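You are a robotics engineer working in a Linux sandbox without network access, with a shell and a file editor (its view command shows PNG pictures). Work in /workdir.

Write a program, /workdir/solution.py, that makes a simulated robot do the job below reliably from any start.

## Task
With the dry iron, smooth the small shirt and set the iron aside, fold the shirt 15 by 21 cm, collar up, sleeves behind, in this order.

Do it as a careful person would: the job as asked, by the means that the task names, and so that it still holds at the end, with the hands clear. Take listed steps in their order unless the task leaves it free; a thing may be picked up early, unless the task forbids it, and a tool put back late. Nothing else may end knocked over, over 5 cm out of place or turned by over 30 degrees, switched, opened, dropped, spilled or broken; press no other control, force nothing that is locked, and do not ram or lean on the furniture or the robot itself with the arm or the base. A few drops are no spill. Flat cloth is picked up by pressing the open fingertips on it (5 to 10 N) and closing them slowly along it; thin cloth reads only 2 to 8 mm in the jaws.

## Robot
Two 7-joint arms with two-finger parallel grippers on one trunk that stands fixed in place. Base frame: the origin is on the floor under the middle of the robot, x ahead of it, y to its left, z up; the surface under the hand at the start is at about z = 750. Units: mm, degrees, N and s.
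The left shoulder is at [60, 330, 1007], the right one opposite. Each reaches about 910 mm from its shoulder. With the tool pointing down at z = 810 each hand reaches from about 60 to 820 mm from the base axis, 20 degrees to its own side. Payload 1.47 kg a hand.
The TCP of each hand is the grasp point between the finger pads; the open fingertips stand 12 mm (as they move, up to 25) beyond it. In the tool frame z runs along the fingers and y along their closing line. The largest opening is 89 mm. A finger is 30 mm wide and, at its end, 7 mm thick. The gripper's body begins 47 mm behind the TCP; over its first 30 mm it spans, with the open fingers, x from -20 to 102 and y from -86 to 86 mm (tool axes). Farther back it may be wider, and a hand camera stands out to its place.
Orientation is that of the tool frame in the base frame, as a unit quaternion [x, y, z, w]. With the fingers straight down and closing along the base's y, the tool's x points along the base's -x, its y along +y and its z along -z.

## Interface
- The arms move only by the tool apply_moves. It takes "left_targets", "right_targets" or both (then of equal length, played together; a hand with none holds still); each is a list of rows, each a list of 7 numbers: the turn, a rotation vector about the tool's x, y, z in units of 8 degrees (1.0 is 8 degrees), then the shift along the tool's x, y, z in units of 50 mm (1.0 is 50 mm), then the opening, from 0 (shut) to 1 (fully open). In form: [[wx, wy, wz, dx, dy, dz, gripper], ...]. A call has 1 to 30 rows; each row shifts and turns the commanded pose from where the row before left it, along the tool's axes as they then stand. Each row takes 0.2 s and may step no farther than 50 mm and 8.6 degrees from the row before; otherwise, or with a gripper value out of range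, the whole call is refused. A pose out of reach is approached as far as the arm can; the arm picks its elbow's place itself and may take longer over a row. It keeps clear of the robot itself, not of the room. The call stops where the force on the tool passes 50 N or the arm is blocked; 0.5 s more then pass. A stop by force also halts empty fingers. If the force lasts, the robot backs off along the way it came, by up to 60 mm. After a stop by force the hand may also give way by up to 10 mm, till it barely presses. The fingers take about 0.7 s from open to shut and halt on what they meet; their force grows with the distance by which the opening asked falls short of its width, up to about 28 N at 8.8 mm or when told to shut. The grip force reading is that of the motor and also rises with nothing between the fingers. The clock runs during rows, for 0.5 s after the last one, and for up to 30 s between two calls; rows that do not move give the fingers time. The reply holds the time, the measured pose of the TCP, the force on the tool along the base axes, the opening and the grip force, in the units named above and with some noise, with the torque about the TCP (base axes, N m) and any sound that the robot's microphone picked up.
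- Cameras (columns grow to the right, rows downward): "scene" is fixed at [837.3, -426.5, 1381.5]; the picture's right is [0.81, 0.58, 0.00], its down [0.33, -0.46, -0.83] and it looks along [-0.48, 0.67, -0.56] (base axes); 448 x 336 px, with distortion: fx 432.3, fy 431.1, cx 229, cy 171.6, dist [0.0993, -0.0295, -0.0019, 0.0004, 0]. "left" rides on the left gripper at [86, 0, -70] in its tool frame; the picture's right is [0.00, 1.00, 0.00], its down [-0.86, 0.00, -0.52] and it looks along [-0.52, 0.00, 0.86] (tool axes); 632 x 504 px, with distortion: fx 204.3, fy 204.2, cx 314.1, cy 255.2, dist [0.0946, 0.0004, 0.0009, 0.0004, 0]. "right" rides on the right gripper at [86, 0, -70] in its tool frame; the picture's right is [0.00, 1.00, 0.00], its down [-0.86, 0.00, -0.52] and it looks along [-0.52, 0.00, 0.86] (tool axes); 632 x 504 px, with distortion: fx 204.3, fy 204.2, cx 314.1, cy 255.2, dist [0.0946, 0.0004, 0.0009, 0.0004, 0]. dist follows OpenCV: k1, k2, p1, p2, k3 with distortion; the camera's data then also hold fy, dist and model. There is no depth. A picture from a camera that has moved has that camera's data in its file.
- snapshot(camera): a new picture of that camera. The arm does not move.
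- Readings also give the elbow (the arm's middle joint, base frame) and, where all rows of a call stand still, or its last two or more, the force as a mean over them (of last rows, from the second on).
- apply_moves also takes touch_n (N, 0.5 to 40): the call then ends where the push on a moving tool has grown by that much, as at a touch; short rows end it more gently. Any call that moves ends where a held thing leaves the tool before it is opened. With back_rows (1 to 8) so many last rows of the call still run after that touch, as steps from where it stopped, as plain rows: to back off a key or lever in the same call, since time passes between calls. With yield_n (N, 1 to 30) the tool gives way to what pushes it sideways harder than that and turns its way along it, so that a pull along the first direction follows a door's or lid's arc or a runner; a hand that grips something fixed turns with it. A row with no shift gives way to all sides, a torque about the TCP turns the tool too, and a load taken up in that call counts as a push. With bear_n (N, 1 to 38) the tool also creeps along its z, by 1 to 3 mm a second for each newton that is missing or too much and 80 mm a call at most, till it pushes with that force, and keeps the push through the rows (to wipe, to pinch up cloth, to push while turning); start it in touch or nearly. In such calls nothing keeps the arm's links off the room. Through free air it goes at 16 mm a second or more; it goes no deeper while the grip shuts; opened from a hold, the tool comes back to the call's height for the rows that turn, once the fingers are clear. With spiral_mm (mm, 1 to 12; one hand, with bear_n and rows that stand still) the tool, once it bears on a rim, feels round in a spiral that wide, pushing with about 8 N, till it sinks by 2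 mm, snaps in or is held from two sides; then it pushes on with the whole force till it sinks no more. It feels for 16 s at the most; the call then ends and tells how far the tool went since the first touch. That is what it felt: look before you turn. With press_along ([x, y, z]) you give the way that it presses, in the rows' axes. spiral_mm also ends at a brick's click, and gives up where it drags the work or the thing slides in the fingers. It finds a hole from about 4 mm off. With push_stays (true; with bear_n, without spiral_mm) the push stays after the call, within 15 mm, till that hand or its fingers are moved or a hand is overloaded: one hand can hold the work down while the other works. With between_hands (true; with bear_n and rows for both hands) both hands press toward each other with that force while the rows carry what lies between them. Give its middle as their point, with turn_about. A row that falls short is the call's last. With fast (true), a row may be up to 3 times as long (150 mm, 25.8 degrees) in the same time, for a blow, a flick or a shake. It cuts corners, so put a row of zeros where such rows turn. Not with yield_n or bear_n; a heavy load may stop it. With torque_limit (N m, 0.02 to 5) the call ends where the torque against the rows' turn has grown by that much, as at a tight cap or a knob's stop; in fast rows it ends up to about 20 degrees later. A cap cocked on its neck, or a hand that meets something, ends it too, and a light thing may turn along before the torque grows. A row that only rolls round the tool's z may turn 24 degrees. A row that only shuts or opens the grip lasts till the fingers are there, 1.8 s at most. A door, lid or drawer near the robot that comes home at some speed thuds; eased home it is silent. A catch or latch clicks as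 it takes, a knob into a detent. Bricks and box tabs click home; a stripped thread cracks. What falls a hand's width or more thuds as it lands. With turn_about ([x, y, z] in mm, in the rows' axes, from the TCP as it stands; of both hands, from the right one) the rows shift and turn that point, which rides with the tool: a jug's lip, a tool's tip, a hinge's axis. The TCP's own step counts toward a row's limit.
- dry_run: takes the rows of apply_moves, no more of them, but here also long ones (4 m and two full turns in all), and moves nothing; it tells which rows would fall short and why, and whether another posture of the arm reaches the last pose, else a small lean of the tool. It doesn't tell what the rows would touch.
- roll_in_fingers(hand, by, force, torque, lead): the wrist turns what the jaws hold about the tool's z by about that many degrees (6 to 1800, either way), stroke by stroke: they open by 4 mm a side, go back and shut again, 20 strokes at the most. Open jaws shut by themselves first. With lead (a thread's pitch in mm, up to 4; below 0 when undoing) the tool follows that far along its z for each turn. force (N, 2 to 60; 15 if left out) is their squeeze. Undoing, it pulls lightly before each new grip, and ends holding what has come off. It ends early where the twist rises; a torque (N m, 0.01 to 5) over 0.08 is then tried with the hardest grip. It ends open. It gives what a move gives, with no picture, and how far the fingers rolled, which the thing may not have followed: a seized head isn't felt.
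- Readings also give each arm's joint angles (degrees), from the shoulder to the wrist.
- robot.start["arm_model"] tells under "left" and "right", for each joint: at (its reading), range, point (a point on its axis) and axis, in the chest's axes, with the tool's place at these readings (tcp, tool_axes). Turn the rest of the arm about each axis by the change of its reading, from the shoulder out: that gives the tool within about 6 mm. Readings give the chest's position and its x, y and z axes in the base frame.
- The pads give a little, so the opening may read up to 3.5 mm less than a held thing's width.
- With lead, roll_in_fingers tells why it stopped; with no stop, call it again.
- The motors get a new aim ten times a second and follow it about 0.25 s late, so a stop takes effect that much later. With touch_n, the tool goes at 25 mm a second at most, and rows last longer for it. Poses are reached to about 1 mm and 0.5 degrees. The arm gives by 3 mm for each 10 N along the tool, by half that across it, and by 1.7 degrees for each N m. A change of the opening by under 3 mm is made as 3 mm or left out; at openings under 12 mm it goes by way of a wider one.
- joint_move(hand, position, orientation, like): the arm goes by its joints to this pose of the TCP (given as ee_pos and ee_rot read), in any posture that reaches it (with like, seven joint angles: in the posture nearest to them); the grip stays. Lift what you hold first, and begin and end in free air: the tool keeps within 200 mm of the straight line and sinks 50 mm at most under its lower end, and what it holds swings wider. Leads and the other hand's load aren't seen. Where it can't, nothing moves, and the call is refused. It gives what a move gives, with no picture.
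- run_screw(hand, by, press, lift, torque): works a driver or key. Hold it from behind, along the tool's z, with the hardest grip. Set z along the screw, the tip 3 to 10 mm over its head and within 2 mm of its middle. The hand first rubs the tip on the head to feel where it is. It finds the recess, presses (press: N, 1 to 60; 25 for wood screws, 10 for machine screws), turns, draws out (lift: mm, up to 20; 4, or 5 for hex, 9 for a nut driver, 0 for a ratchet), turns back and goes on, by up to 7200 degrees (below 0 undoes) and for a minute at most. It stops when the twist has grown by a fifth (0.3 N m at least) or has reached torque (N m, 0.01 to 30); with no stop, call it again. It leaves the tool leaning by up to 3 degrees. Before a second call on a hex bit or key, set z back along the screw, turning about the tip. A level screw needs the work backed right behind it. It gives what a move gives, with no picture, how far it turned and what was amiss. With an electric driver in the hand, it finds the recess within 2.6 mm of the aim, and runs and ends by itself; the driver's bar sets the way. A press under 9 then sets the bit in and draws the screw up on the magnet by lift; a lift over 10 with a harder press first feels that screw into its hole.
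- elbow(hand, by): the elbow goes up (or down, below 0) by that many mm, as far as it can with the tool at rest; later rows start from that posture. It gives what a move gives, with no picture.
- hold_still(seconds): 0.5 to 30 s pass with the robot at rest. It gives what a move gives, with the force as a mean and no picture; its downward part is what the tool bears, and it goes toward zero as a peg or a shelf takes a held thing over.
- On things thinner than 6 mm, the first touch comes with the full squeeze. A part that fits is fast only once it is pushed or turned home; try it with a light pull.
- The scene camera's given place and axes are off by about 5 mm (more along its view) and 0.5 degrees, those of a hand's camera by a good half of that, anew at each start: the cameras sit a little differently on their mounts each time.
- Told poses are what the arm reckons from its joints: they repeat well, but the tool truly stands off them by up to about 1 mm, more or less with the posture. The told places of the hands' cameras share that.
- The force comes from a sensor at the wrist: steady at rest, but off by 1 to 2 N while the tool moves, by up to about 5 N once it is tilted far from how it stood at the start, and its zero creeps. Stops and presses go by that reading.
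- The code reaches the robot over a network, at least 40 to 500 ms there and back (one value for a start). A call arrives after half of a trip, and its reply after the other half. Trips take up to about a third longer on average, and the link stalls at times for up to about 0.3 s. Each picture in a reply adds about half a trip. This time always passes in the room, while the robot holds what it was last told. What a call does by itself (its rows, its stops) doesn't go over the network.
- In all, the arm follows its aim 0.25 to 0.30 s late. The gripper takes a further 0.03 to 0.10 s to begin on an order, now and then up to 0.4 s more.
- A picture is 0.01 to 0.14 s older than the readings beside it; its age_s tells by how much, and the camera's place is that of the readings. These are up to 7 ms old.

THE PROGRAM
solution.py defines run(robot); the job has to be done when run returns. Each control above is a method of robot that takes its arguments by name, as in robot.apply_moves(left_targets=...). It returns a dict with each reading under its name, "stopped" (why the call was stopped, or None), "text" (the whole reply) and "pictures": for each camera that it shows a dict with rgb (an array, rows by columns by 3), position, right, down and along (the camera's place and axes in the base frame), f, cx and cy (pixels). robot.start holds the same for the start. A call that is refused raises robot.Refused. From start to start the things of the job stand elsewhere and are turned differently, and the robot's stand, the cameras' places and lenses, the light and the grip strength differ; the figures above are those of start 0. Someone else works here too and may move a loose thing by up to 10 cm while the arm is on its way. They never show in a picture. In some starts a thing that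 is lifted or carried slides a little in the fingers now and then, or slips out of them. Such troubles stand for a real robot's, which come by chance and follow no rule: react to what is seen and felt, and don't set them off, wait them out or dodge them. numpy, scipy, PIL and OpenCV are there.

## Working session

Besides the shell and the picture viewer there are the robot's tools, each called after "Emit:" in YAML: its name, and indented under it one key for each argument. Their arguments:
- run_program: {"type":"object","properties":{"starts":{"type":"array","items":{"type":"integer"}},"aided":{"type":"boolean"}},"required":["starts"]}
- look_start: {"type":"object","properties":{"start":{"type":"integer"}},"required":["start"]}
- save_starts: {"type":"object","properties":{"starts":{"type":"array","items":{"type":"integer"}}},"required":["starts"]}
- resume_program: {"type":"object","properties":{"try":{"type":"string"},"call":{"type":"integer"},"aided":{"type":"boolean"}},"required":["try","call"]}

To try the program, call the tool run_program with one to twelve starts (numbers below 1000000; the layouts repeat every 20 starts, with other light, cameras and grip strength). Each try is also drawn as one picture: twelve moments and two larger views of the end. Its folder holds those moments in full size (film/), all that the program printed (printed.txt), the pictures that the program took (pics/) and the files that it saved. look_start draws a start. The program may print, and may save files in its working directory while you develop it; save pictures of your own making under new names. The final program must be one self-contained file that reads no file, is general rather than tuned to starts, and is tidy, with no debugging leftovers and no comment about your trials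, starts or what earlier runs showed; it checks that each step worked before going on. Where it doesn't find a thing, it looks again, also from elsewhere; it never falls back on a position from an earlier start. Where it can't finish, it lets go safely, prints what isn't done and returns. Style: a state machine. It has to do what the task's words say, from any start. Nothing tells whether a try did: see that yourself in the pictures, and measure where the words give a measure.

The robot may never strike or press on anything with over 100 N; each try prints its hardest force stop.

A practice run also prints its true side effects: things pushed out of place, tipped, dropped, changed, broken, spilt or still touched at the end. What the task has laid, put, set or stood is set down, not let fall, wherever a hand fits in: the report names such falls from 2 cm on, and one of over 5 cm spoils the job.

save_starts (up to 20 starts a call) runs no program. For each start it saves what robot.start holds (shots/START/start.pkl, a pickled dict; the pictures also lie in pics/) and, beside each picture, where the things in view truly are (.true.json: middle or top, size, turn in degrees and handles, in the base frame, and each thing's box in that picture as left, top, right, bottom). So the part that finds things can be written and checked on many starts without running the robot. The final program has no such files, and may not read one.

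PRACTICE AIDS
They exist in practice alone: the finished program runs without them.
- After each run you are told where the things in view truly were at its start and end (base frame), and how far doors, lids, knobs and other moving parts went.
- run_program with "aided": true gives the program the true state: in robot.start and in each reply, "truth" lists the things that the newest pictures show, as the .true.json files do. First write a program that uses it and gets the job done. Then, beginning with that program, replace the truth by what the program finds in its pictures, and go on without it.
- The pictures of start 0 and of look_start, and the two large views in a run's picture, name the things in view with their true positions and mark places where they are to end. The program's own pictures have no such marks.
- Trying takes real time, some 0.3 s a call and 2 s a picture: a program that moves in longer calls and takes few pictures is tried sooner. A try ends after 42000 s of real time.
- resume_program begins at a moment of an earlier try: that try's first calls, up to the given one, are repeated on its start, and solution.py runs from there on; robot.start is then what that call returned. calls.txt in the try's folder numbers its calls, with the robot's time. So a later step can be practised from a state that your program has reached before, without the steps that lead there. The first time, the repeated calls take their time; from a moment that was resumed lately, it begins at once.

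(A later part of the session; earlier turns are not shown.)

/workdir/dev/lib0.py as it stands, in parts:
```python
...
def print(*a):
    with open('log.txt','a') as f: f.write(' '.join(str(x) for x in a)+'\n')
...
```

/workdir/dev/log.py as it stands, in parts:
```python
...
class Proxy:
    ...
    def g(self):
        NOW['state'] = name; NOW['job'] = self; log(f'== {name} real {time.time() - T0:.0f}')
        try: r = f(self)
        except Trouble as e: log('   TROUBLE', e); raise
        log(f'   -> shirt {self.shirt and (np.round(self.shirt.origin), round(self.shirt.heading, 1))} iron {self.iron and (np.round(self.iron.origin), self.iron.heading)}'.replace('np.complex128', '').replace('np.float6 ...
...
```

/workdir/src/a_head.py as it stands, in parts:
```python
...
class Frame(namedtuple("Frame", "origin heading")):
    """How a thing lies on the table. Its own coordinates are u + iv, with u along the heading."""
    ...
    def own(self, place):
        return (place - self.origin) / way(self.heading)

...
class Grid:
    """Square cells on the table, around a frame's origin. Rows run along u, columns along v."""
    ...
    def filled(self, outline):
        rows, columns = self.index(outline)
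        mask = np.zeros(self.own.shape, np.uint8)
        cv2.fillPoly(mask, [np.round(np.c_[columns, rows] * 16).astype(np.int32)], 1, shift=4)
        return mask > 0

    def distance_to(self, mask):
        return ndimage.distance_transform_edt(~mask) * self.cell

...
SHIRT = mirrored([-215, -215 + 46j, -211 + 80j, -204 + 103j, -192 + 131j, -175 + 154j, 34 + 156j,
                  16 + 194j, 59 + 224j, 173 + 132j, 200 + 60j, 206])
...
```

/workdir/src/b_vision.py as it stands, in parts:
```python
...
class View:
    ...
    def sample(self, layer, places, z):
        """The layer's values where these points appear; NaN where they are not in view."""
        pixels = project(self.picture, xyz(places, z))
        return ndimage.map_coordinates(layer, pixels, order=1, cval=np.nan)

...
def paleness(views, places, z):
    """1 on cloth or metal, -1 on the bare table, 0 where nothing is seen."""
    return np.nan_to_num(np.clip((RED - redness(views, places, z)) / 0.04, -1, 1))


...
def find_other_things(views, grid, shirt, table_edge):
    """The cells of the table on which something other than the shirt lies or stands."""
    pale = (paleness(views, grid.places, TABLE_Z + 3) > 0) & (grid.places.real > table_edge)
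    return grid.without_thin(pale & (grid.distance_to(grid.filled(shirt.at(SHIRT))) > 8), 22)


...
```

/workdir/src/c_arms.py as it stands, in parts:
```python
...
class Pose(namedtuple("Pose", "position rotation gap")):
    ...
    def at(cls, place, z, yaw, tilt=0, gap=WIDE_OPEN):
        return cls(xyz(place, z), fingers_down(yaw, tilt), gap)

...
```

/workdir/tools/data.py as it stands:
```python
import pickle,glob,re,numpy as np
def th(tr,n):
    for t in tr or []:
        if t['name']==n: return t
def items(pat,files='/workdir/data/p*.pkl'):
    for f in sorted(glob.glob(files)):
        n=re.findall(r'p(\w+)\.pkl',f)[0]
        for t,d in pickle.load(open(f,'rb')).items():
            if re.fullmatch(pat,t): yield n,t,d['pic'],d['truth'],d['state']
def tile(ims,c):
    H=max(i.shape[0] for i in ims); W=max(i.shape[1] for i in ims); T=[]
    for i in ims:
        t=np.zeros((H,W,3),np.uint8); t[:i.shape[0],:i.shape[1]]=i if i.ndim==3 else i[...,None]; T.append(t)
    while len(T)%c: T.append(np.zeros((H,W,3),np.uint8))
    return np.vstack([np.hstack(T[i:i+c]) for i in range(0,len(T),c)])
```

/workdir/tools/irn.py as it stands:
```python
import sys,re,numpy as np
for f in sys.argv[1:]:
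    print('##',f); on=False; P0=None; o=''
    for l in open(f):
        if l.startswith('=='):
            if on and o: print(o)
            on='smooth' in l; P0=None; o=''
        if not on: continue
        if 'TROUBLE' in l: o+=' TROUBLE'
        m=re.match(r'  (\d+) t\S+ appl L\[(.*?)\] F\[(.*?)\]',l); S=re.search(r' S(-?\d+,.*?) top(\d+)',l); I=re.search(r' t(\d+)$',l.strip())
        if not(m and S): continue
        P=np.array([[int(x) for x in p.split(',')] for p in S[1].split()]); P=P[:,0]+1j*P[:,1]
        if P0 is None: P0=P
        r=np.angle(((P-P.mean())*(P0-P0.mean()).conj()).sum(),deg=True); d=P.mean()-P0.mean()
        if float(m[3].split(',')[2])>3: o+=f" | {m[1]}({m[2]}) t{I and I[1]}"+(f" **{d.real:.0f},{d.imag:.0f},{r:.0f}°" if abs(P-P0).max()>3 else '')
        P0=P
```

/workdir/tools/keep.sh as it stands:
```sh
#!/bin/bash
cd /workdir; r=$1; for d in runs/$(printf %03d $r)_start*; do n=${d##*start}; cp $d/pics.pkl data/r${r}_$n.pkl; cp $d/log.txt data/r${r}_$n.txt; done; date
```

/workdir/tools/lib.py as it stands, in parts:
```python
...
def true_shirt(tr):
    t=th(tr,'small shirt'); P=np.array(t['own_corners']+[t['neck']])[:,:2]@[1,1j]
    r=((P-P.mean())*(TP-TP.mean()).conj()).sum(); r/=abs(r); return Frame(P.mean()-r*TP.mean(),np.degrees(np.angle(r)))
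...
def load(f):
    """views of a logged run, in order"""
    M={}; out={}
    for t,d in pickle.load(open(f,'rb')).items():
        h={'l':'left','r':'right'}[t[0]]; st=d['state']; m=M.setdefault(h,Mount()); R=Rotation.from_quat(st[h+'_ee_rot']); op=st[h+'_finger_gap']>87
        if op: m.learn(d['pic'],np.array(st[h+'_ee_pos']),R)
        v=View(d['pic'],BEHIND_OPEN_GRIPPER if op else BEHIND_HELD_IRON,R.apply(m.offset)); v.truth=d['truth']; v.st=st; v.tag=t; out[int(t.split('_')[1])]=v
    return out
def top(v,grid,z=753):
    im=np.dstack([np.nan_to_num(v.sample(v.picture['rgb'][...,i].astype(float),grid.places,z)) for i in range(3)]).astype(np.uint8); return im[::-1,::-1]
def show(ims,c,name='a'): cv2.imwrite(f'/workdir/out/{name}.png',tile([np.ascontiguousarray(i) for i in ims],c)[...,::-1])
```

Emit:
run_program:
  starts: [0,1,2,13,15,4,5,17,3,11,6,19]
  aided: true

```text
start 0: the program ran to its end; ended at 333 s after 179 calls; force stops 0; side effects: none; picture: runs/014_start0/film.png
truly, at the start (base frame, mm): dry iron middle [618.0, 350.0, 816.0], turned 0.0 degrees; small shirt middle [498.0, -21.0, 752.0], its own corners (two of the hem, then the upper outer ends) [[651.0, 159.0, 751.0], [699.0, -144.0, 751.0], [352.0, -177.0, 753.0], [311.0, 83.0, 753.0]], the middle of its top edge [299.0, -52.0, 756.0], 100% lying open; socket switch middle [568.0, 472.0, 797.0], turned to 11.0 degrees (shut -11.0, open 11.0); heat dial of the iron middle [666.0, 352.0, 876.0], turned to 270.0 degrees (shut 0.0, open 270.0); iron plug middle [635.0, 472.0, 800.0], turned 0.0 degrees; iron rest middle [618.0, 350.0, 755.0], turned -88.0 degrees; plastic hanger middle [750.0, 658.0, 1147.0], turned -90.0 degrees; handkerchief middle [626.0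, -376.0, 751.0], its own corners [[501.0, -245.0, 751.0], [492.0, -483.0, 752.0], [734.0, -496.0, 752.0], [744.0, -259.0, 751.0]], 100% lying open
truly, at the end (base frame, mm): dry iron middle [619.0, 350.0, 816.0], turned 0.0 degrees; small shirt middle [567.0, 11.0, 752.0], its own corners (two of the hem, then the upper outer ends) [[416.0, 192.0, 751.0], [722.0, 187.0, 751.0], [694.0, -159.0, 751.0], [437.0, -155.0, 751.0]], the middle of its top edge [564.0, -188.0, 756.0], 100% lying open; ironing basin middle [369.0, -535.0, 780.0], turned -91.0 degrees; socket switch middle [568.0, 472.0, 797.0], turned to 11.0 degrees (shut -11.0, open 11.0); water spray bottle middle [565.0, -715.0, 862.0], turned 180.0 degrees; yellow duster middle [564.0, -600.0, 753.0], its own corners [[495.0, -526.0, 753.0], [492.0, -664.0, 754.0], [629.0, -672.0, 753.0], [632.0, -534.0, 755.0]], 100% lying open; iron plug middle [635.0, 472.0, 800.0], turned 0.0 degrees; handkerchief middle [626.0, -376.0, 751.0], its own corners [[501.0, -245.0, 751.0], [492.0, -483.0, 752.0], [734.0, -496.0, 752.0], [744.0, -259.0, 751.0]], 100% lying open; heat dial of the iron middle [667.0, 351.0, 876.0], turned to 270.0 degrees (shut 0.0, open 270.0); iron rest middle [618.0, 350.0, 755.0], turned -88.0 degrees
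truly, parts that move: socket switch turns from -11 (shut) to 11 (open) degrees: 11 at the start, 11 to 11 on the way, 11 at the end; heat dial of the iron turns from 0 (shut) to 270 (open) degrees: 270 at the start, 270 to 270 on the way, 270 at the end
turn_shirt: the shirt has been moved
turn_shirt: the shirt has been moved
Giving up at align_shirt.
Not done: smoothing the shirt.
Not done: setting the iron aside.
Not done: folding the sides in.
Not done: folding the shirt to size.

start 1: the program ran to its end; ended at 357 s after 179 calls; force stops 0; side effects: none; picture: runs/014_start1/film.png
truly, at the start (base frame, mm): dry iron middle [618.0, 300.0, 816.0], turned 0.0 degrees; small shirt middle [504.0, -70.0, 752.0], its own corners (two of the hem, then the upper outer ends) [[347.0, -247.0, 751.0], [305.0, 57.0, 752.0], [652.0, 84.0, 753.0], [688.0, -176.0, 754.0]], the middle of its top edge [702.0, -42.0, 756.0], 100% lying open; heat dial of the iron middle [666.0, 302.0, 876.0], turned to 270.0 degrees (shut 0.0, open 270.0); socket switch middle [568.0, 422.0, 797.0], turned to 11.0 degrees (shut -11.0, open 11.0); iron rest middle [618.0, 300.0, 755.0], turned -88.0 degrees; iron plug middle [635.0, 422.0, 800.0], turned 0.0 degrees
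truly, at the end (base frame, mm): dry iron middle [618.0, 301.0, 816.0], turned 0.0 degrees; small shirt middle [551.0, -40.0, 752.0], its own corners (two of the hem, then the upper outer ends) [[400.0, 140.0, 751.0], [705.0, 139.0, 751.0], [679.0, -208.0, 751.0], [422.0, -208.0, 752.0]], the middle of its top edge [550.0, -239.0, 756.0], 100% lying open; ironing basin middle [364.0, -577.0, 780.0], turned -94.0 degrees; socket switch middle [568.0, 422.0, 797.0], turned to 11.0 degrees (shut -11.0, open 11.0); yellow duster middle [564.0, -650.0, 753.0], its own corners [[495.0, -576.0, 753.0], [492.0, -714.0, 754.0], [629.0, -722.0, 753.0], [632.0, -584.0, 755.0]], 100% lying open; water spray bottle middle [565.0, -765.0, 862.0], turned 180.0 degrees; handkerchief middle [626.0, -426.0, 751.0], its own corners [[501.0, -295.0, 751.0], [492.0, -533.0, 752.0], [734.0, -546.0, 752.0], [744.0, -309.0, 751.0]], 100% lying open; iron plug middle [635.0, 422.0, 800.0], turned 0.0 degrees; heat dial of the iron middle [666.0, 302.0, 876.0], turned to 270.0 degrees (shut 0.0, open 270.0)
truly, parts that move: heat dial of the iron turns from 0 (shut) to 270 (open) degrees: 270 at the start, 270 to 270 on the way, 270 at the end; socket switch turns from -11 (shut) to 11 (open) degrees: 11 at the start, 11 to 11 on the way, 11 at the end
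turn_shirt: the shirt has been moved
turn_shirt: the shirt has been moved
Giving up at align_shirt.
Not done: smoothing the shirt.
Not done: setting the iron aside.
Not done: folding the sides in.
Not done: folding the shirt to size.

start 2: the program ran to its end; ended at 343 s after 179 calls; force stops 0; side effects: none; picture: runs/014_start2/film.png
truly, at the start (base frame, mm): dry iron middle [568.0, 250.0, 816.0], turned 0.0 degrees; small shirt middle [448.0, -120.0, 752.0], its own corners (two of the hem, then the upper outer ends) [[632.0, 27.0, 751.0], [621.0, -280.0, 752.0], [275.0, -245.0, 753.0], [284.0, 17.0, 753.0]], the middle of its top edge [247.0, -113.0, 756.0], 100% lying open; heat dial of the iron middle [616.0, 252.0, 876.0], turned to 270.0 degrees (shut 0.0, open 270.0); socket switch middle [518.0, 372.0, 797.0], turned to 11.0 degrees (shut -11.0, open 11.0); iron plug middle [585.0, 372.0, 800.0], turned 0.0 degrees; iron rest middle [568.0, 250.0, 755.0], turned -88.0 degrees
truly, at the end (base frame, mm): dry iron middle [569.0, 251.0, 816.0], turned -1.0 degrees; small shirt middle [515.0, -90.0, 752.0], its own corners (two of the hem, then the upper outer ends) [[364.0, 92.0, 751.0], [671.0, 86.0, 751.0], [641.0, -261.0, 751.0], [386.0, -255.0, 751.0]], the middle of its top edge [511.0, -288.0, 756.0], 100% lying open; ironing basin middle [313.0, -640.0, 780.0], turned -95.0 degrees; socket switch middle [518.0, 372.0, 797.0], turned to 11.0 degrees (shut -11.0, open 11.0); handkerchief middle [576.0, -476.0, 751.0], its own corners [[451.0, -345.0, 751.0], [442.0, -583.0, 752.0], [684.0, -596.0, 752.0], [694.0, -359.0, 751.0]], 100% lying open; yellow duster middle [514.0, -700.0, 753.0], its own corners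 [[445.0, -626.0, 753.0], [442.0, -764.0, 754.0], [579.0, -772.0, 753.0], [582.0, -634.0, 755.0]], 100% lying open; iron plug middle [585.0, 372.0, 800.0], turned 0.0 degrees; water spray bottle middle [515.0, -815.0, 862.0], turned 180.0 degrees; heat dial of the iron middle [617.0, 252.0, 876.0], turned to 270.0 degrees (shut 0.0, open 270.0); plastic hanger middle [700.0, 558.0, 1147.0], turned -90.0 degrees; iron rest middle [568.0, 250.0, 755.0], turned -88.0 degrees
truly, parts that move: heat dial of the iron turns from 0 (shut) to 270 (open) degrees: 270 at the start, 270 to 270 on the way, 270 at the end; socket switch turns from -11 (shut) to 11 (open) degrees: 11 at the start, 11 to 11 on the way, 11 at the end
turn_shirt: the shirt has been moved
turn_shirt: the shirt has been moved
Giving up at align_shirt.
Not done: smoothing the shirt.
Not done: setting the iron aside.
Not done: folding the sides in.
Not done: folding the shirt to size.

start 13: the program ran to its end; ended at 325 s after 181 calls; force stops 0; side effects: none; picture: runs/014_start13/film.png
truly, at the start (base frame, mm): dry iron middle [618.0, 250.0, 816.0], turned 0.0 degrees; small shirt middle [504.0, -120.0, 752.0], its own corners (two of the hem, then the upper outer ends) [[333.0, -284.0, 751.0], [315.0, 23.0, 751.0], [663.0, 21.0, 753.0], [679.0, -241.0, 754.0]], the middle of its top edge [704.0, -108.0, 756.0], 100% lying open; socket switch middle [568.0, 372.0, 797.0], turned to 11.0 degrees (shut -11.0, open 11.0); heat dial of the iron middle [666.0, 252.0, 876.0], turned to 270.0 degrees (shut 0.0, open 270.0); iron plug middle [635.0, 372.0, 800.0], turned 0.0 degrees; iron rest middle [618.0, 250.0, 755.0], turned -88.0 degrees
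truly, at the end (base frame, mm): dry iron middle [614.0, 252.0, 816.0], turned -1.0 degrees; small shirt middle [417.0, 28.0, 762.0], its own corners (two of the hem, then the upper outer ends) [[412.0, 109.0, 765.0], [437.0, 109.0, 765.0], [437.0, 86.0, 766.0], [397.0, 89.0, 758.0]], the middle of its top edge [419.0, 129.0, 784.0], 26% lying open; ironing basin middle [365.0, -636.0, 780.0], turned -92.0 degrees; socket switch middle [568.0, 372.0, 797.0], turned to 11.0 degrees (shut -11.0, open 11.0); handkerchief middle [626.0, -476.0, 751.0], its own corners [[501.0, -345.0, 751.0], [492.0, -583.0, 752.0], [734.0, -596.0, 752.0], [744.0, -359.0, 751.0]], 100% lying open; yellow duster middle [564.0, -700.0, 753.0], its own corners [[495.0, -626.0, 753.0], [492.0, -764.0, 754.0], [629.0, -772.0, 753.0], [632.0, -634.0, 755.0]], 100% lying open; iron plug middle [635.0, 372.0, 800.0], turned 0.0 degrees; water spray bottle middle [565.0, -815.0, 862.0], turned 180.0 degrees
truly, parts that move: socket switch turns from -11 (shut) to 11 (open) degrees: 11 at the start, 11 to 11 on the way, 11 at the end; heat dial of the iron turns from 0 (shut) to 270 (open) degrees: 270 at the start, 270 to 270 on the way, 270 at the end
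tuck_in: the cloth is not between the fingers
tuck_in: the shirt has been moved
The shirt measures 152 by 219 mm.

start 15: the program ran to its end; ended at 349 s after 165 calls; force stops 0; side effects: none; picture: runs/014_start15/film.png
truly, at the start (base frame, mm): dry iron middle [718.0, 401.0, 816.0], turned 0.0 degrees; small shirt middle [604.0, 31.0, 752.0], its own corners (two of the hem, then the upper outer ends) [[445.0, -145.0, 751.0], [406.0, 160.0, 751.0], [753.0, 183.0, 752.0], [787.0, -78.0, 753.0]], the middle of its top edge [803.0, 56.0, 756.0], 100% lying open; socket switch middle [668.0, 522.0, 797.0], turned to 11.0 degrees (shut -11.0, open 11.0); heat dial of the iron middle [766.0, 402.0, 876.0], turned to 270.0 degrees (shut 0.0, open 270.0); iron plug middle [735.0, 522.0, 800.0], turned 0.0 degrees; iron rest middle [718.0, 400.0, 755.0], turned -88.0 degrees
truly, at the end (base frame, mm): dry iron middle [714.0, 403.0, 816.0], turned -1.0 degrees; small shirt middle [479.0, 142.0, 763.0], its own corners (two of the hem, then the upper outer ends) [[480.0, 229.0, 764.0], [503.0, 228.0, 758.0], [506.0, 192.0, 757.0], [474.0, 201.0, 764.0]], the middle of its top edge [474.0, 225.0, 780.0], 27% lying open; ironing basin middle [458.0, -502.0, 780.0], turned -91.0 degrees; water spray bottle middle [665.0, -665.0, 862.0], turned -180.0 degrees; yellow duster middle [664.0, -550.0, 753.0], its own corners [[596.0, -476.0, 753.0], [592.0, -613.0, 754.0], [729.0, -622.0, 753.0], [733.0, -484.0, 755.0]], 100% lying open; socket switch middle [668.0, 522.0, 797.0], turned to 11.0 degrees (shut -11.0, open 11.0)
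truly, parts that move: socket switch turns from -11 (shut) to 11 (open) degrees: 11 at the start, 11 to 11 on the way, 11 at the end; heat dial of the iron turns from 0 (shut) to 270 (open) degrees: 270 at the start, 270 to 270 on the way, 270 at the end
turn_shirt: the shirt has been moved
The shirt measures 149 by 220 mm.

start 4: the program ran to its end; ended at 341 s after 179 calls; force stops 0; side effects: none; picture: runs/014_start4/film.png
truly, at the start (base frame, mm): dry iron middle [668.0, 301.0, 816.0], turned 0.0 degrees; small shirt middle [548.0, -71.0, 752.0], its own corners (two of the hem, then the upper outer ends) [[694.0, 115.0, 751.0], [754.0, -186.0, 751.0], [409.0, -232.0, 753.0], [357.0, 25.0, 754.0]], the middle of its top edge [351.0, -110.0, 756.0], 100% lying open; socket switch middle [618.0, 422.0, 797.0], turned to 11.0 degrees (shut -11.0, open 11.0); heat dial of the iron middle [716.0, 302.0, 876.0], turned to 270.0 degrees (shut 0.0, open 270.0); iron plug middle [685.0, 422.0, 800.0], turned 0.0 degrees; iron rest middle [668.0, 300.0, 755.0], turned -88.0 degrees
truly, at the end (base frame, mm): dry iron middle [669.0, 301.0, 816.0], turned 0.0 degrees; small shirt middle [620.0, -35.0, 752.0], its own corners (two of the hem, then the upper outer ends) [[469.0, 146.0, 751.0], [775.0, 141.0, 751.0], [747.0, -205.0, 751.0], [491.0, -201.0, 752.0]], the middle of its top edge [617.0, -234.0, 756.0], 100% lying open; ironing basin middle [409.0, -580.0, 780.0], turned -93.0 degrees; socket switch middle [618.0, 422.0, 797.0], turned to 11.0 degrees (shut -11.0, open 11.0); yellow duster middle [614.0, -650.0, 753.0], its own corners [[546.0, -576.0, 753.0], [542.0, -713.0, 754.0], [679.0, -722.0, 753.0], [683.0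, -584.0, 755.0]], 100% lying open; water spray bottle middle [615.0, -765.0, 862.0], turned 180.0 degrees; water spray bottle trigger middle [646.0, -765.0, 930.0], turned to -0.0 degrees (shut 0.0, open 20.0); handkerchief middle [676.0, -426.0, 751.0], its own corners [[551.0, -295.0, 751.0], [542.0, -533.0, 752.0], [785.0, -546.0, 752.0], [794.0, -308.0, 751.0]], 100% lying open
truly, parts that move: socket switch turns from -11 (shut) to 11 (open) degrees: 11 at the start, 11 to 11 on the way, 11 at the end; heat dial of the iron turns from 0 (shut) to 270 (open) degrees: 270 at the start, 270 to 270 on the way, 270 at the end; water spray bottle trigger turns from 0 (shut) to 20 (open) degrees: -0 at the start, -0 to -0 on the way, -0 at the end
turn_shirt: the shirt has been moved
turn_shirt: the shirt has been moved
Giving up at align_shirt.
Not done: smoothing the shirt.
Not done: setting the iron aside.
Not done: folding the sides in.
Not done: folding the shirt to size.

start 5: the program ran to its end; ended at 313 s after 156 calls; force stops 0; side effects: none; picture: runs/014_start5/film.png
truly, at the start (base frame, mm): dry iron middle [768.0, 250.0, 816.0], turned 0.0 degrees; small shirt middle [654.0, -120.0, 752.0], its own corners (two of the hem, then the upper outer ends) [[509.0, -306.0, 751.0], [447.0, -5.0, 751.0], [792.0, 43.0, 754.0], [845.0, -215.0, 754.0]], the middle of its top edge [850.0, -79.0, 756.0], 100% lying open
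truly, at the end (base frame, mm): dry iron middle [768.0, 247.0, 816.0], turned 0.0 degrees; small shirt middle [761.0, -85.0, 752.0], its own corners (two of the hem, then the upper outer ends) [[614.0, 94.0, 751.0], [916.0, 92.0, 751.0], [890.0, -254.0, 751.0], [629.0, -252.0, 752.0]], the middle of its top edge [759.0, -285.0, 756.0], 100% lying open; ironing basin middle [512.0, -628.0, 780.0], turned -88.0 degrees
truly, parts that move: heat dial of the iron turns from 0 (shut) to 270 (open) degrees: 270 at the start, 270 to 270 on the way, 270 at the end; socket switch turns from -11 (shut) to 11 (open) degrees: 11 at the start, 11 to 11 on the way, 11 at the end
turn_shirt: the shirt has been moved
turn_shirt: the shirt is out of reach
Giving up at align_shirt.
Not done: smoothing the shirt.
Not done: setting the iron aside.
Not done: folding the sides in.
Not done: folding the shirt to size.

start 17: the program ran to its end; ended at 331 s after 179 calls; force stops 0; side effects: none; picture: runs/014_start17/film.png
truly, at the start (base frame, mm): dry iron middle [718.0, 400.0, 816.0], turned 0.0 degrees; small shirt middle [598.0, 30.0, 752.0], its own corners (two of the hem, then the upper outer ends) [[792.0, 164.0, 751.0], [760.0, -141.0, 751.0], [417.0, -83.0, 753.0], [445.0, 179.0, 754.0]], the middle of its top edge [398.0, 51.0, 756.0], 100% lying open; socket switch middle [668.0, 522.0, 797.0], turned to 11.0 degrees (shut -11.0, open 11.0); heat dial of the iron middle [766.0, 402.0, 876.0], turned to 270.0 degrees (shut 0.0, open 270.0); iron plug middle [735.0, 522.0, 800.0], turned 0.0 degrees; iron rest middle [718.0, 400.0, 755.0], turned -88.0 degrees
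truly, at the end (base frame, mm): dry iron middle [717.0, 401.0, 816.0], turned 1.0 degrees; small shirt middle [670.0, 57.0, 752.0], its own corners (two of the hem, then the upper outer ends) [[517.0, 237.0, 751.0], [823.0, 234.0, 751.0], [798.0, -112.0, 751.0], [542.0, -110.0, 751.0]], the middle of its top edge [669.0, -143.0, 757.0], 100% lying open; ironing basin middle [465.0, -521.0, 780.0], turned -86.0 degrees; water spray bottle middle [665.0, -665.0, 862.0], turned 180.0 degrees; water spray bottle trigger middle [696.0, -665.0, 930.0], turned to -0.0 degrees (shut 0.0, open 20.0); yellow duster middle [664.0, -550.0, 753.0], its own corners [[595.0, -476.0, 753.0], [592.0, -614.0, 754.0], [729.0, -622.0, 753.0], [733.0, -484.0, 755.0]], 100% lying open; socket switch middle [668.0, 522.0, 797.0], turned to 11.0 degrees (shut -11.0, open 11.0)
truly, parts that move: socket switch turns from -11 (shut) to 11 (open) degrees: 11 at the start, 11 to 11 on the way, 11 at the end; heat dial of the iron turns from 0 (shut) to 270 (open) degrees: 270 at the start, 270 to 270 on the way, 270 at the end; water spray bottle trigger turns from 0 (shut) to 20 (open) degrees: -0 at the start, -0 to -0 on the way, -0 at the end
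turn_shirt: the shirt has been moved
turn_shirt: the shirt has been moved
Giving up at align_shirt.
Not done: smoothing the shirt.
Not done: setting the iron aside.
Not done: folding the sides in.
Not done: folding the shirt to size.

start 3: the program ran to its end; ended at 323 s after 179 calls; force stops 0; side effects: none; picture: runs/014_start3/film.png
truly, at the start (base frame, mm): dry iron middle [718.0, 350.0, 816.0], turned 0.0 degrees; small shirt middle [598.0, -20.0, 752.0], its own corners (two of the hem, then the upper outer ends) [[791.0, 116.0, 751.0], [761.0, -190.0, 751.0], [418.0, -134.0, 753.0], [443.0, 127.0, 754.0]], the middle of its top edge [398.0, 0.0, 756.0], 100% lying open; socket switch middle [668.0, 472.0, 797.0], turned to 11.0 degrees (shut -11.0, open 11.0); heat dial of the iron middle [766.0, 352.0, 876.0], turned to 270.0 degrees (shut 0.0, open 270.0)
truly, at the end (base frame, mm): dry iron middle [720.0, 351.0, 816.0], turned 1.0 degrees; small shirt middle [666.0, 13.0, 752.0], its own corners (two of the hem, then the upper outer ends) [[513.0, 192.0, 751.0], [820.0, 190.0, 751.0], [794.0, -157.0, 751.0], [537.0, -155.0, 751.0]], the middle of its top edge [665.0, -187.0, 757.0], 100% lying open; ironing basin middle [464.0, -502.0, 780.0], turned -86.0 degrees; water spray bottle middle [665.0, -715.0, 862.0], turned 180.0 degrees; yellow duster middle [664.0, -600.0, 753.0], its own corners [[595.0, -526.0, 753.0], [592.0, -664.0, 754.0], [729.0, -672.0, 753.0], [732.0, -534.0, 755.0]], 100% lying open; water spray bottle trigger middle [696.0, -715.0, 930.0], turned to -0.0 degrees (shut 0.0, open 20.0); socket switch middle [668.0, 472.0, 797.0], turned to 11.0 degrees (shut -11.0, open 11.0)
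truly, parts that move: socket switch turns from -11 (shut) to 11 (open) degrees: 11 at the start, 11 to 11 on the way, 11 at the end; heat dial of the iron turns from 0 (shut) to 270 (open) degrees: 270 at the start, 270 to 270 on the way, 270 at the end; water spray bottle trigger turns from 0 (shut) to 20 (open) degrees: -0 at the start, -0 to -0 on the way, -0 at the end
turn_shirt: the shirt has been moved
turn_shirt: the shirt has been moved
Giving up at align_shirt.
Not done: smoothing the shirt.
Not done: setting the iron aside.
Not done: folding the sides in.
Not done: folding the shirt to size.

start 11: the program ran to its end; ended at 353 s after 179 calls; force stops 0; side effects: none; picture: runs/014_start11/film.png
truly, at the start (base frame, mm): dry iron middle [668.0, 200.0, 816.0], turned 0.0 degrees; small shirt middle [548.0, -170.0, 752.0], its own corners (two of the hem, then the upper outer ends) [[727.0, -17.0, 751.0], [727.0, -324.0, 751.0], [379.0, -301.0, 753.0], [380.0, -38.0, 753.0]], the middle of its top edge [347.0, -170.0, 756.0], 100% lying open; socket switch middle [618.0, 322.0, 797.0], turned to 11.0 degrees (shut -11.0, open 11.0); heat dial of the iron middle [716.0, 202.0, 876.0], turned to 270.0 degrees (shut 0.0, open 270.0); iron plug middle [685.0, 322.0, 800.0], turned 0.0 degrees; iron rest middle [668.0, 200.0, 755.0], turned -88.0 degrees; handkerchief middle [676.0, -526.0, 751.0], its own corners [[551.0, -395.0, 751.0], [542.0, -633.0, 752.0], [784.0, -646.0, 752.0], [794.0, -409.0, 751.0]], 100% lying open
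truly, at the end (base frame, mm): dry iron middle [669.0, 200.0, 816.0], turned -1.0 degrees; small shirt middle [619.0, -139.0, 752.0], its own corners (two of the hem, then the upper outer ends) [[468.0, 42.0, 751.0], [774.0, 38.0, 751.0], [746.0, -309.0, 751.0], [488.0, -305.0, 751.0]], the middle of its top edge [616.0, -338.0, 756.0], 100% lying open; ironing basin middle [404.0, -695.0, 780.0], turned -91.0 degrees; socket switch middle [618.0, 322.0, 797.0], turned to 11.0 degrees (shut -11.0, open 11.0); handkerchief middle [676.0, -526.0, 751.0], its own corners [[551.0, -395.0, 751.0], [542.0, -633.0, 752.0], [784.0, -646.0, 752.0], [794.0, -409.0, 751.0]], 100% lying open
truly, parts that move: socket switch turns from -11 (shut) to 11 (open) degrees: 11 at the start, 11 to 11 on the way, 11 at the end; heat dial of the iron turns from 0 (shut) to 270 (open) degrees: 270 at the start, 270 to 270 on the way, 270 at the end
turn_shirt: the shirt has been moved
turn_shirt: the shirt has been moved
Giving up at align_shirt.
Not done: smoothing the shirt.
Not done: setting the iron aside.
Not done: folding the sides in.
Not done: folding the shirt to size.

start 6: the program ran to its end; ended at 336 s after 179 calls; force stops 0; side effects: none; picture: runs/014_start6/film.png
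truly, at the start (base frame, mm): dry iron middle [768.0, 400.0, 816.0], turned 0.0 degrees; small shirt middle [648.0, 30.0, 752.0], its own corners (two of the hem, then the upper outer ends) [[851.0, 150.0, 751.0], [797.0, -152.0, 751.0], [459.0, -70.0, 753.0], [505.0, 189.0, 754.0]], the middle of its top edge [450.0, 66.0, 756.0], 100% lying open
truly, at the end (base frame, mm): dry iron middle [770.0, 398.0, 816.0], turned 3.0 degrees; small shirt middle [709.0, 65.0, 752.0], its own corners (two of the hem, then the upper outer ends) [[556.0, 245.0, 751.0], [863.0, 241.0, 751.0], [836.0, -106.0, 751.0], [583.0, -101.0, 751.0]], the middle of its top edge [708.0, -132.0, 756.0], 100% lying open; ironing basin middle [517.0, -458.0, 780.0], turned -87.0 degrees
truly, parts that move: heat dial of the iron turns from 0 (shut) to 270 (open) degrees: 270 at the start, 270 to 270 on the way, 270 at the end; socket switch turns from -11 (shut) to 11 (open) degrees: 11 at the start, 11 to 11 on the way, 11 at the end
turn_shirt: the shirt has been moved
turn_shirt: the shirt has been moved
Giving up at align_shirt.
Not done: smoothing the shirt.
Not done: setting the iron aside.
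Not done: folding the sides in.
Not done: folding the shirt to size.

start 19: the program ran to its end; ended at 473 s after 263 calls; force stops 0; side effects: none; picture: runs/014_start19/film.png
truly, at the start (base frame, mm): dry iron middle [618.0, 350.0, 816.0], turned 0.0 degrees; small shirt middle [504.0, -20.0, 752.0], its own corners (two of the hem, then the upper outer ends) [[337.0, -187.0, 751.0], [313.0, 119.0, 751.0], [661.0, 124.0, 753.0], [681.0, -138.0, 754.0]], the middle of its top edge [704.0, -4.0, 756.0], 100% lying open; handkerchief middle [626.0, -376.0, 751.0], its own corners [[501.0, -245.0, 751.0], [492.0, -483.0, 752.0], [734.0, -496.0, 752.0], [744.0, -259.0, 751.0]], 100% lying open
truly, at the end (base frame, mm): dry iron middle [618.0, 353.0, 816.0], turned -1.0 degrees; small shirt middle [433.0, 32.0, 754.0], its own corners (two of the hem, then the upper outer ends) [[410.0, 209.0, 764.0], [560.0, 207.0, 751.0], [532.0, -135.0, 751.0], [396.0, -128.0, 769.0]], the middle of its top edge [402.0, -166.0, 756.0], 73% lying open; ironing basin middle [365.0, -509.0, 780.0], turned -86.0 degrees; water spray bottle middle [565.0, -715.0, 862.0], turned 180.0 degrees; yellow duster middle [564.0, -600.0, 753.0], its own corners [[495.0, -526.0, 753.0], [492.0, -664.0, 754.0], [629.0, -672.0, 753.0], [632.0, -534.0, 755.0]], 100% lying open; iron plug middle [635.0, 472.0, 800.0], turned 0.0 degrees; handkerchief middle [626.0, -376.0, 751.0], its own corners [[501.0, -245.0, 751.0], [492.0, -483.0, 752.0], [734.0, -496.0, 752.0], [744.0, -259.0, 751.0]], 100% lying open; heat dial of the iron middle [666.0, 353.0, 876.0], turned to 270.0 degrees (shut 0.0, open 270.0); iron rest middle [618.0, 350.0, 755.0], turned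 -88.0 degrees
truly, parts that move: socket switch turns from -11 (shut) to 11 (open) degrees: 11 at the start, 11 to 11 on the way, 11 at the end; heat dial of the iron turns from 0 (shut) to 270 (open) degrees: 270 at the start, 270 to 270 on the way, 270 at the end
put_iron: the left hand fell short of its goal
tuck_in: the cloth is not between the fingers
tuck_in: the shirt has been moved
tuck_in: the cloth is not between the fingers
tuck_in: the cloth is not between the fingers
tuck_in: the cloth is not between the fingers
tuck_in: the shirt has been moved
tuck_in: the shirt has been moved
tuck_in: the cloth is not between the fingers
Giving up at inspect_side.
Not done: folding the sides in.
Not done: folding the shirt to size.
```

```bash
cd /workdir && tools/keep.sh 14
cat > /tmp/c.py <<'E'
exec(open('/workdir/tools/lib.py').read())
ims=[]
for n in (0,6):
    V=load(f'data/r14_{n}.pkl'); ks=[k for k in V if 'align' in V[k].tag][3:6]; vs=[V[k] for k in ks]
    sh=true_shirt(vs[0].truth); e=vs[0].st['edge']; g=Grid(Frame(sh.origin,0),330,330,2.1)
    o=find_other_things(vs,g,sh,e)
    ims+=[top(v,g) for v in vs]+[np.dstack([o*255,(paleness(vs,g.places,753)>0)*120,(g.places.real<e)*200]).astype(np.uint8)[::-1,::-1]]
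show(ims,4)
E
python3 /tmp/c.py; python3 tools/irn.py data/r14_*.txt | sed 's/ t0//g'
```

```text
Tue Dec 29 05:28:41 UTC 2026
## data/r14_0.txt
## data/r14_1.txt
## data/r14_11.txt
## data/r14_13.txt
 | 42(563,-28,848) | 43(595,-210,847) **2,0,0° | 44(390,37,846) **-1,1,1° | 45(492,-60,846) **8,-20,5°
## data/r14_15.txt
 | 42(613,18,848) | 43(546,179,848) | 44(600,-27,848) t1 **1,-1,-0° | 45(708,130,847) | 46(490,148,847) | 47(594,88,847) **0,-1,1°
## data/r14_17.txt
## data/r14_19.txt
 | 42(566,73,848) | 43(608,-119,847) | 44(392,121,847) **-3,2,1° | 45(495,41,847) **15,-27,5°
## data/r14_2.txt
## data/r14_3.txt
## data/r14_4.txt
## data/r14_5.txt
## data/r14_6.txt
```

View /workdir/out/a.png

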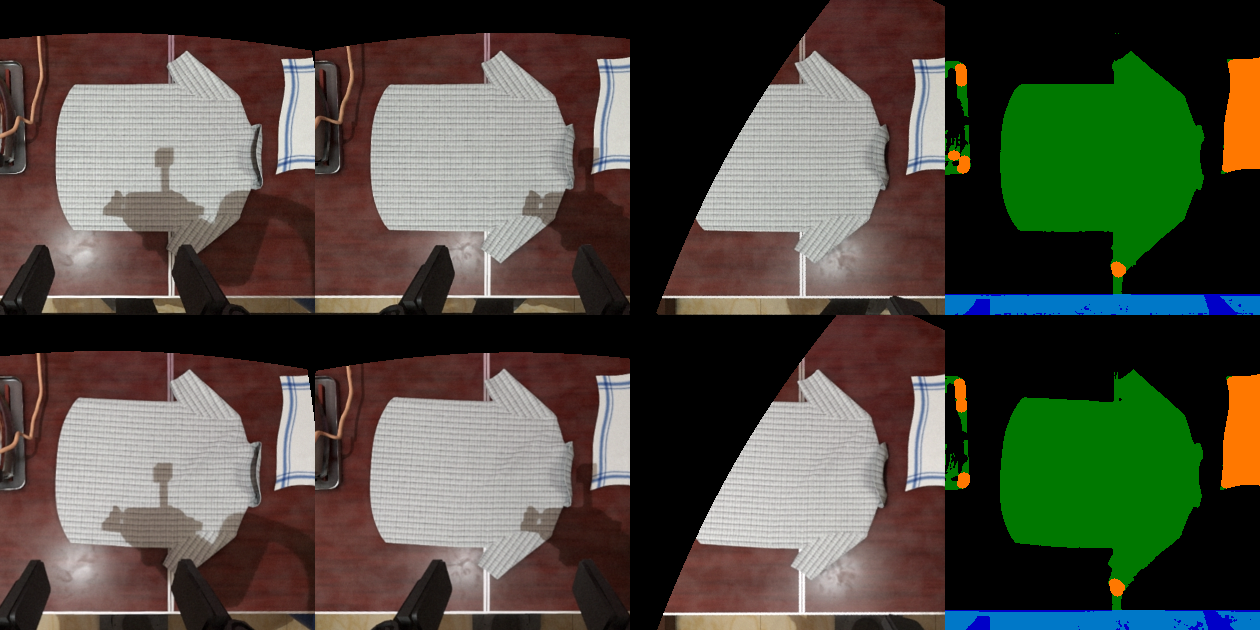

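```bash
cd /workdir && cat > /tmp/c.py <<'E'
exec(open('/workdir/tools/lib.py').read())
rows=[]
for r_,n in [(14,n) for n in (0,1,2,13,15,4,5,17,3,11,6,19)]+[(13,18),(13,201)]:
    V=load(f'data/r{r_}_{n}.pkl'); ks=[k for k in V if 'align' in V[k].tag][3:6]; C=[];T=[];Dg=[];gl=[]
    for k in ks:
        v=V[k]; sh=true_shirt(v.truth); g=Grid(sh,225,235,2); m=g.filled(sh.at(SHIRT))
        rgb=cv2.GaussianBlur(v.picture['rgb'].astype(np.float32),(0,0),.7); R,G,B=rgb.transpose(2,0,1); ok=np.isfinite(v.redness)
        w=ok&(B>=np.percentile(B[ok],95)); p=((R+B)/2-G)/(R+G+10); p0=np.median(p[w]); p=np.where(ok,p-p0,np.nan)
        P=v.sample(p,g.places,753); Rn=v.sample(v.redness,g.places,753); L=v.sample(G,g.places,753)
        ins=(g.distance_to(~m)>10)&np.isfinite(P)&(g.own.real<165); line=abs(g.places.imag-np.median(g.places.imag[(abs(g.own.imag)>228)&(Rn<0.1)] if ((abs(g.own.imag)>228)&(Rn<0.1)).any() else 0))<0
        out=(g.distance_to(m)>14)&np.isfinite(P)&(g.own.real<175)&((g.own.real<5)|(g.own.real>50))
        foot=complex(*v.picture['position'][:2]); d=abs(g.places-foot-(-92+61j))
        C.append(np.c_[P[ins],Rn[ins],L[ins]]); T.append(np.c_[P[out],Rn[out],d[out]])
    C=np.vstack(C);T=np.vstack(T); dark=C[:,2]<0.75*np.percentile(C[:,2],80)
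    f=lambda a,q:' '.join(f'{x*1000:4.0f}' for x in np.percentile(a,q))
    print(n,f'p0 {p0:.3f}','lit',f(C[~dark,0],[50,99.5]),'shade',f(C[dark,0],[50,99.5]),'(red',f(C[dark,1],[50,99.5]),') table p5 by dist',*[f"{np.percentile(T[(T[:,2]>a)&(T[:,2]<a+25),0],5)*1000:.0f}/{np.percentile(T[(T[:,2]>a)&(T[:,2]<a+25),1],5)*1000:.0f}" if ((T[:,2]>a)&(T[:,2]<a+25)).any() else '-' for a in (0,25,50,75,100,150,250)])
E
python3 /tmp/c.py
```

```text
0 p0 -0.007 lit   -0    6 shade    6   17 (red   38   54 ) table p5 by dist 9/9 12/19 11/15 12/16 65/141 56/121 91/199
1 p0 -0.013 lit   -0    4 shade    4   11 (red   34   45 ) table p5 by dist 9/5 13/16 13/14 14/18 69/148 49/102 86/188
2 p0 -0.009 lit   -4    2 shade   -0    5 (red   -3   50 ) table p5 by dist -2/0 4/18 7/14 13/14 50/133 52/122 89/199
13 p0 -0.017 lit    1    6 shade    7   15 (red   43   57 ) table p5 by dist 12/16 17/30 23/46 31/65 76/166 55/120 86/190
15 p0 -0.010 lit   -1    5 shade    3   11 (red   34   52 ) table p5 by dist 10/15 14/23 21/40 30/59 75/164 52/109 84/183
4 p0 -0.007 lit   -0    4 shade    5   11 (red   45   58 ) table p5 by dist 9/15 11/20 12/16 12/13 63/143 57/116 92/194
5 p0 -0.012 lit   -1    5 shade    4   15 (red   38   54 ) table p5 by dist 8/7 12/18 12/15 14/19 72/156 49/101 85/184
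17 p0 -0.006 lit    0    5 shade    5   13 (red   35   48 ) table p5 by dist 8/5 12/17 13/18 13/15 64/134 49/101 84/184
3 p0 -0.009 lit   -1    3 shade    5   12 (red   39   50 ) table p5 by dist 8/8 12/17 11/15 10/11 63/136 57/121 88/193
11 p0 -0.010 lit   -1    4 shade    6   13 (red   37   50 ) table p5 by dist 8/8 12/16 12/14 12/13 64/137 61/126 91/198
6 p0 -0.001 lit    0    7 shade    7   17 (red   41   56 ) table p5 by dist 9/10 12/19 11/19 12/20 66/141 59/130 86/197
19 p0 -0.006 lit   -4    4 shade   -0    8 (red   35   55 ) table p5 by dist 6/19 10/29 19/37 28/56 67/164 48/101 80/173
18 p0 -0.018 lit    0    5 shade    5   13 (red   39   50 ) table p5 by dist 13/17 14/19 17/33 18/37 31/63 57/119 87/193
201 p0 -0.008 lit    0    5 shade    3   11 (red    6   56 ) table p5 by dist 11/23 13/25 29/64 28/57 35/74 56/124 85/193
```

```bash
cd /workdir && cat > /tmp/c.py <<'E'
exec(open('/workdir/tools/lib.py').read())
for r_,n in [(14,n) for n in (0,2,13,5,6,19)]+[(13,18),(13,201)]:
    V=load(f'data/r{r_}_{n}.pkl'); ks=[k for k in V if 'align' in V[k].tag][3:6]; C=[];T=[]
    for k in ks:
        v=V[k]; sh=true_shirt(v.truth); g=Grid(sh,300,235,2); m=g.filled(sh.at(SHIRT))
        rgb=cv2.GaussianBlur(v.picture['rgb'].astype(np.float32),(0,0),.7); ok=np.isfinite(v.redness); B=rgb[...,2]
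        w=np.median(rgb[ok&(B>=np.percentile(B[ok],95))],axis=0); lin=(rgb/w)**2.2
        d_=np.where(ok,lin[...,0]-lin[...,1],np.nan)
        P=v.sample(d_,g.places,753); Rn=v.sample(v.redness,g.places,753); L=v.sample(rgb[...,1]/w[1],g.places,753)
        ins=(g.distance_to(~m)>10)&np.isfinite(P)&(g.own.real<165)
        out=(g.distance_to(m)>14)&np.isfinite(P)&(g.own.real<175)&(g.own.imag<0)
        foot=complex(*v.picture['position'][:2]); d=abs(g.places-foot-(-92+61j))
        C.append(np.c_[P[ins],Rn[ins],L[ins]]); T.append(np.c_[P[out],Rn[out],L[out],d[out]])
    C=np.vstack(C);T=np.vstack(T); dark=C[:,2]<0.72
    f=lambda a,q:' '.join(f'{x*1000:3.0f}' for x in np.percentile(a,q))
    print(n,w.round(),'lit',f(C[~dark,0],[50,99.5]),'shade',f(C[dark,0],[50,99.5]),'G',f(C[dark,2],[50]),'| lin/red/G',*['/'.join(f'{x*1000:.0f}' for x in np.median(T[(T[:,3]>a)&(T[:,3]<a+20),:3],axis=0)) for a in (0,20,40,60,80,100,160)])
E
python3 /tmp/c.py
```

```text
0 [206. 205. 199.] lit -22   7 shade  44  63 G 531 | lin/red/G 62/23/794 81/37/702 87/44/662 99/88/500 110/145/374 112/184/312 130/203/324
2 [215. 212. 201.] lit -12  33 shade  68  81 G 613 | lin/red/G 82/22/913 101/39/793 101/43/739 136/87/583 158/154/436 158/191/354 177/203/391
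13 [205. 212. 205.] lit -12  14 shade  51  71 G 533 | lin/red/G 102/62/601 101/52/642 117/77/566 140/121/484 124/153/381 120/198/307 143/212/339
5 [211. 213. 204.] lit -25   2 shade  44  60 G 537 | lin/red/G 54/21/766 73/39/649 82/50/598 94/93/474 98/146/356 103/186/300 113/202/318
6 [219. 215. 212.] lit -16  14 shade  53  71 G 546 | lin/red/G 65/21/818 88/38/719 93/42/697 106/84/536 115/146/384 116/186/314 145/200/343
19 [231. 228. 219.] lit  -7  22 shade  55  72 G 560 | lin/red/G 85/58/569 97/52/639 121/74/586 154/117/512 136/152/403 137/192/332 148/210/350
18 [217. 216. 201.] lit -20   4 shade  46  60 G 527 | lin/red/G 63/22/788 87/47/646 110/86/531 113/124/425 102/147/368 105/170/321 141/177/359
201 [186. 185. 179.] lit   1  23 shade  52  69 G 537 | lin/red/G 96/30/829 107/52/678 125/94/555 130/136/418 121/171/353 125/180/343 165/179/385
```

```bash
cd /workdir
python3 tools/lg.py data/r14_19.txt 34 62 | cut -c1-210; python3 tools/lg.py data/r14_13.txt 34 50 | grep " q" | cut -c1-110;  python3 tools/lg.py data/r14_15.txt 34 52 | grep " q" | cut -c1-110
```

```text
34 t64.8 L[591,354,885] F[0.4,-0.3,-9.2] g27.9 S-174,-153,1 -174,153,1 169,131,1 173,-132,3 204,1,6 top778 I[594,354,893] y-1 t0
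-> shirt ((497+9j), (-88.9)) iron ((591+354j), (-1))
== smooth real 343
35 t70.4 L[496,44,885] F[1,-0.2,-9] g27.9 I[494,46,893] y138 t0
37 t72.0 elbo L[497,45,886] F[0.8,-0.3,-9] g27.9 q[-30,43,78,109,-46,68,22]
38 t73.3 L[496,44,860] F[0.6,-0.2,-9] g27.9 I[494,46,868] y138 t0
39 t75.1 L[497,44,847] F[0.3,-0.4,-6.8] g27.9 q[-29,46,74,111,-50,64,24] STOP stopped in row 5 (left hand): touch I[495,46,854] y138 t0
40 t76.2 L[497,44,847] F[0.2,-0.4,-0.1] g33.7
41 t78.0 L[497,45,849] F[0.5,-0.7,0.2] g27.9
42 t84.7 L[566,73,848] F[0.9,-2,5.7] g27.9 q[-31,42,66,111,-49,49,16] I[564,75,853] y138 t0
43 t91.4 L[608,-119,847] F[-1.8,0.7,5.6] g27.9 q[12,58,48,67,-44,62,17] I[606,-117,853] y138 t0
44 t98.1 L[392,121,847] F[1.3,1.9,5.8] g27.9 q[-90,17,119,151,-26,29,8] S-173,-154,1 -177,152,1 163,135,1 173,-127,3 201,6,6 top777 I[390,122,853] y138 t0
45 t104.0 L[495,41,847] F[-0.2,-2.7,5.8] g27.9 q[-92,-24,124,123,35,39,-34] S-140,-201,1 -175,104,1 168,117,1 194,-136,1 213,-7,6 top779 I[494,43,854] y138 t0
46 t105.5 L[495,41,847] F[0.1,-0.4,0] g33.7
47 t107.3 L[497,47,846] F[-0.6,-1.6,0.6] g27.9 I[497,47,854] y138 t1
48 t108.8 L[497,47,886] F[0.2,-0.3,-8.9] g27.9 I[497,47,894] y138 t1
-> shirt ((497+9j), (-88.9)) iron ((591+354j), (-1))
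== locate_rest real 1818
49 t110.7 L[499,98,885] F[0,-0.6,-8.9] g27.9 I[499,98,894] y138 t1
-> shirt ((497+9j), (-88.9)) iron ((591+354j), (-1))
== put_iron real 1842
51 t116.0 L[575,307,887] F[1.2,-0.2,-8.8] g27.9 TEXT OOR: row 20 (row 20: joint 3, 7 at its end ; short by 6.0 mm and 3.0 degrees) I[574,307,895] y3 t1
TROUBLE the left hand fell short of its goal
52 t118.7 L[575,306,853] F[0.2,-0.1,-7] g27.9 q[-170,-16,173,116,2,47,-176] STOP stopped in row 11 (left hand): the force on the tool changed by as much as was asked; the  I[573,307,861] y3 t1
53 t120.0 L[575,306,853] F[0.1,-0.2,-0.1] g63.6 I[574,302,861] y3 t3
54 t121.3 L[574,306,924] F[0.1,-0.4,-0.5] g63.6
55 t122.4 L[575,307,926] F[0.3,-0.5,0] g63.6
== take_iron real 1995
56 t123.6 L[575,306,1000] F[0.2,-0.2,0.3] g63.6
57 t126.6 join L[575,306,1000] F[-0.2,-0.3,0.3] g63.6 q[-62,22,75,101,-23,74,-158]
58 t127.7 L[574,306,922] F[0.2,-0.6,0.4] g88.9
60 t130.6 L[572,308,853] F[0.2,-0.5,-0.1] g64.0
61 t131.4 L[573,309,854] F[0.6,-0.3,0.3] g27.9 I[575,308,861] y-2 t1
62 t132.7 L[572,309,885] F[0.9,0.1,-9.1] g27.9 I[575,309,892] y-2 t1
-> shirt ((497+9j), (-88.9)) iron ((572+308j), (-2))
== put_iron real 2067
37 t63.3 elbo L[494,-56,886] F[0.8,0.1,-9.1] g28.0 q[-10,51,73,93,-51,74,30]
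39 t66.0 L[494,-58,849] F[0.7,-0.2,-6] g28.0 q[-9,53,69,95,-53,70,30] STOP stopped in row 5 (left hand): touch
42 t75.9 L[563,-28,848] F[1.5,-1.3,6.6] g28.0 q[-19,46,62,107,-60,40,30] I[562,-27,853] y138 t0
43 t82.5 L[595,-210,847] F[-1.4,1.7,6.4] g28.0 q[21,63,48,61,-53,54,26] S-173,-151,1 -173,153,1 173,133,1 174,
44 t89.0 L[390,37,846] F[0.9,2.5,7.2] g28.0 q[-63,11,100,149,-34,15,25] S-171,-153,1 -175,152,1 168,135,1 175,
45 t95.0 L[492,-60,846] F[0.8,-1.7,6.3] g28.0 q[-3,28,46,118,-43,27,30] S-146,-193,1 -178,112,1 166,124,1 187,
37 t75.3 elbo L[596,91,886] F[0.7,0.3,-9] g28.1 q[-27,53,74,91,-53,76,12]
39 t78.4 L[596,90,848] F[0.6,0,-6.1] g28.1 q[-26,56,71,93,-55,72,14] STOP stopped in row 5 (left hand): touch 
42 t88.6 L[613,18,848] F[-1.9,0.4,4.8] g28.1 q[-26,53,66,102,-63,45,23] I[612,20,854] y138 t0
43 t95.3 L[546,179,848] F[3.5,0.4,7.3] g28.1 q[-62,39,76,131,-56,32,11] I[545,180,853] y138 t0
44 t102.1 L[600,-27,848] F[-1.5,0.5,6.5] g28.1 q[-14,47,57,100,-54,40,23] I[599,-25,854] y138 t1
45 t108.8 L[708,130,847] F[0.2,-1.4,5.4] g28.1 q[-26,52,54,90,-45,43,-2] I[707,132,853] y138 t0
46 t115.6 L[490,148,847] F[1.2,0.8,4.5] g28.1 q[-64,20,81,143,-34,18,2] S-174,-154,1 -179,152,2 167,133,1 171,
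47 t122.3 L[594,88,847] F[-0.7,-1.8,5.2] g28.1 q[-27,33,52,116,-37,28,5] S-171,-159,1 -180,148,2 167,132,1 172
```

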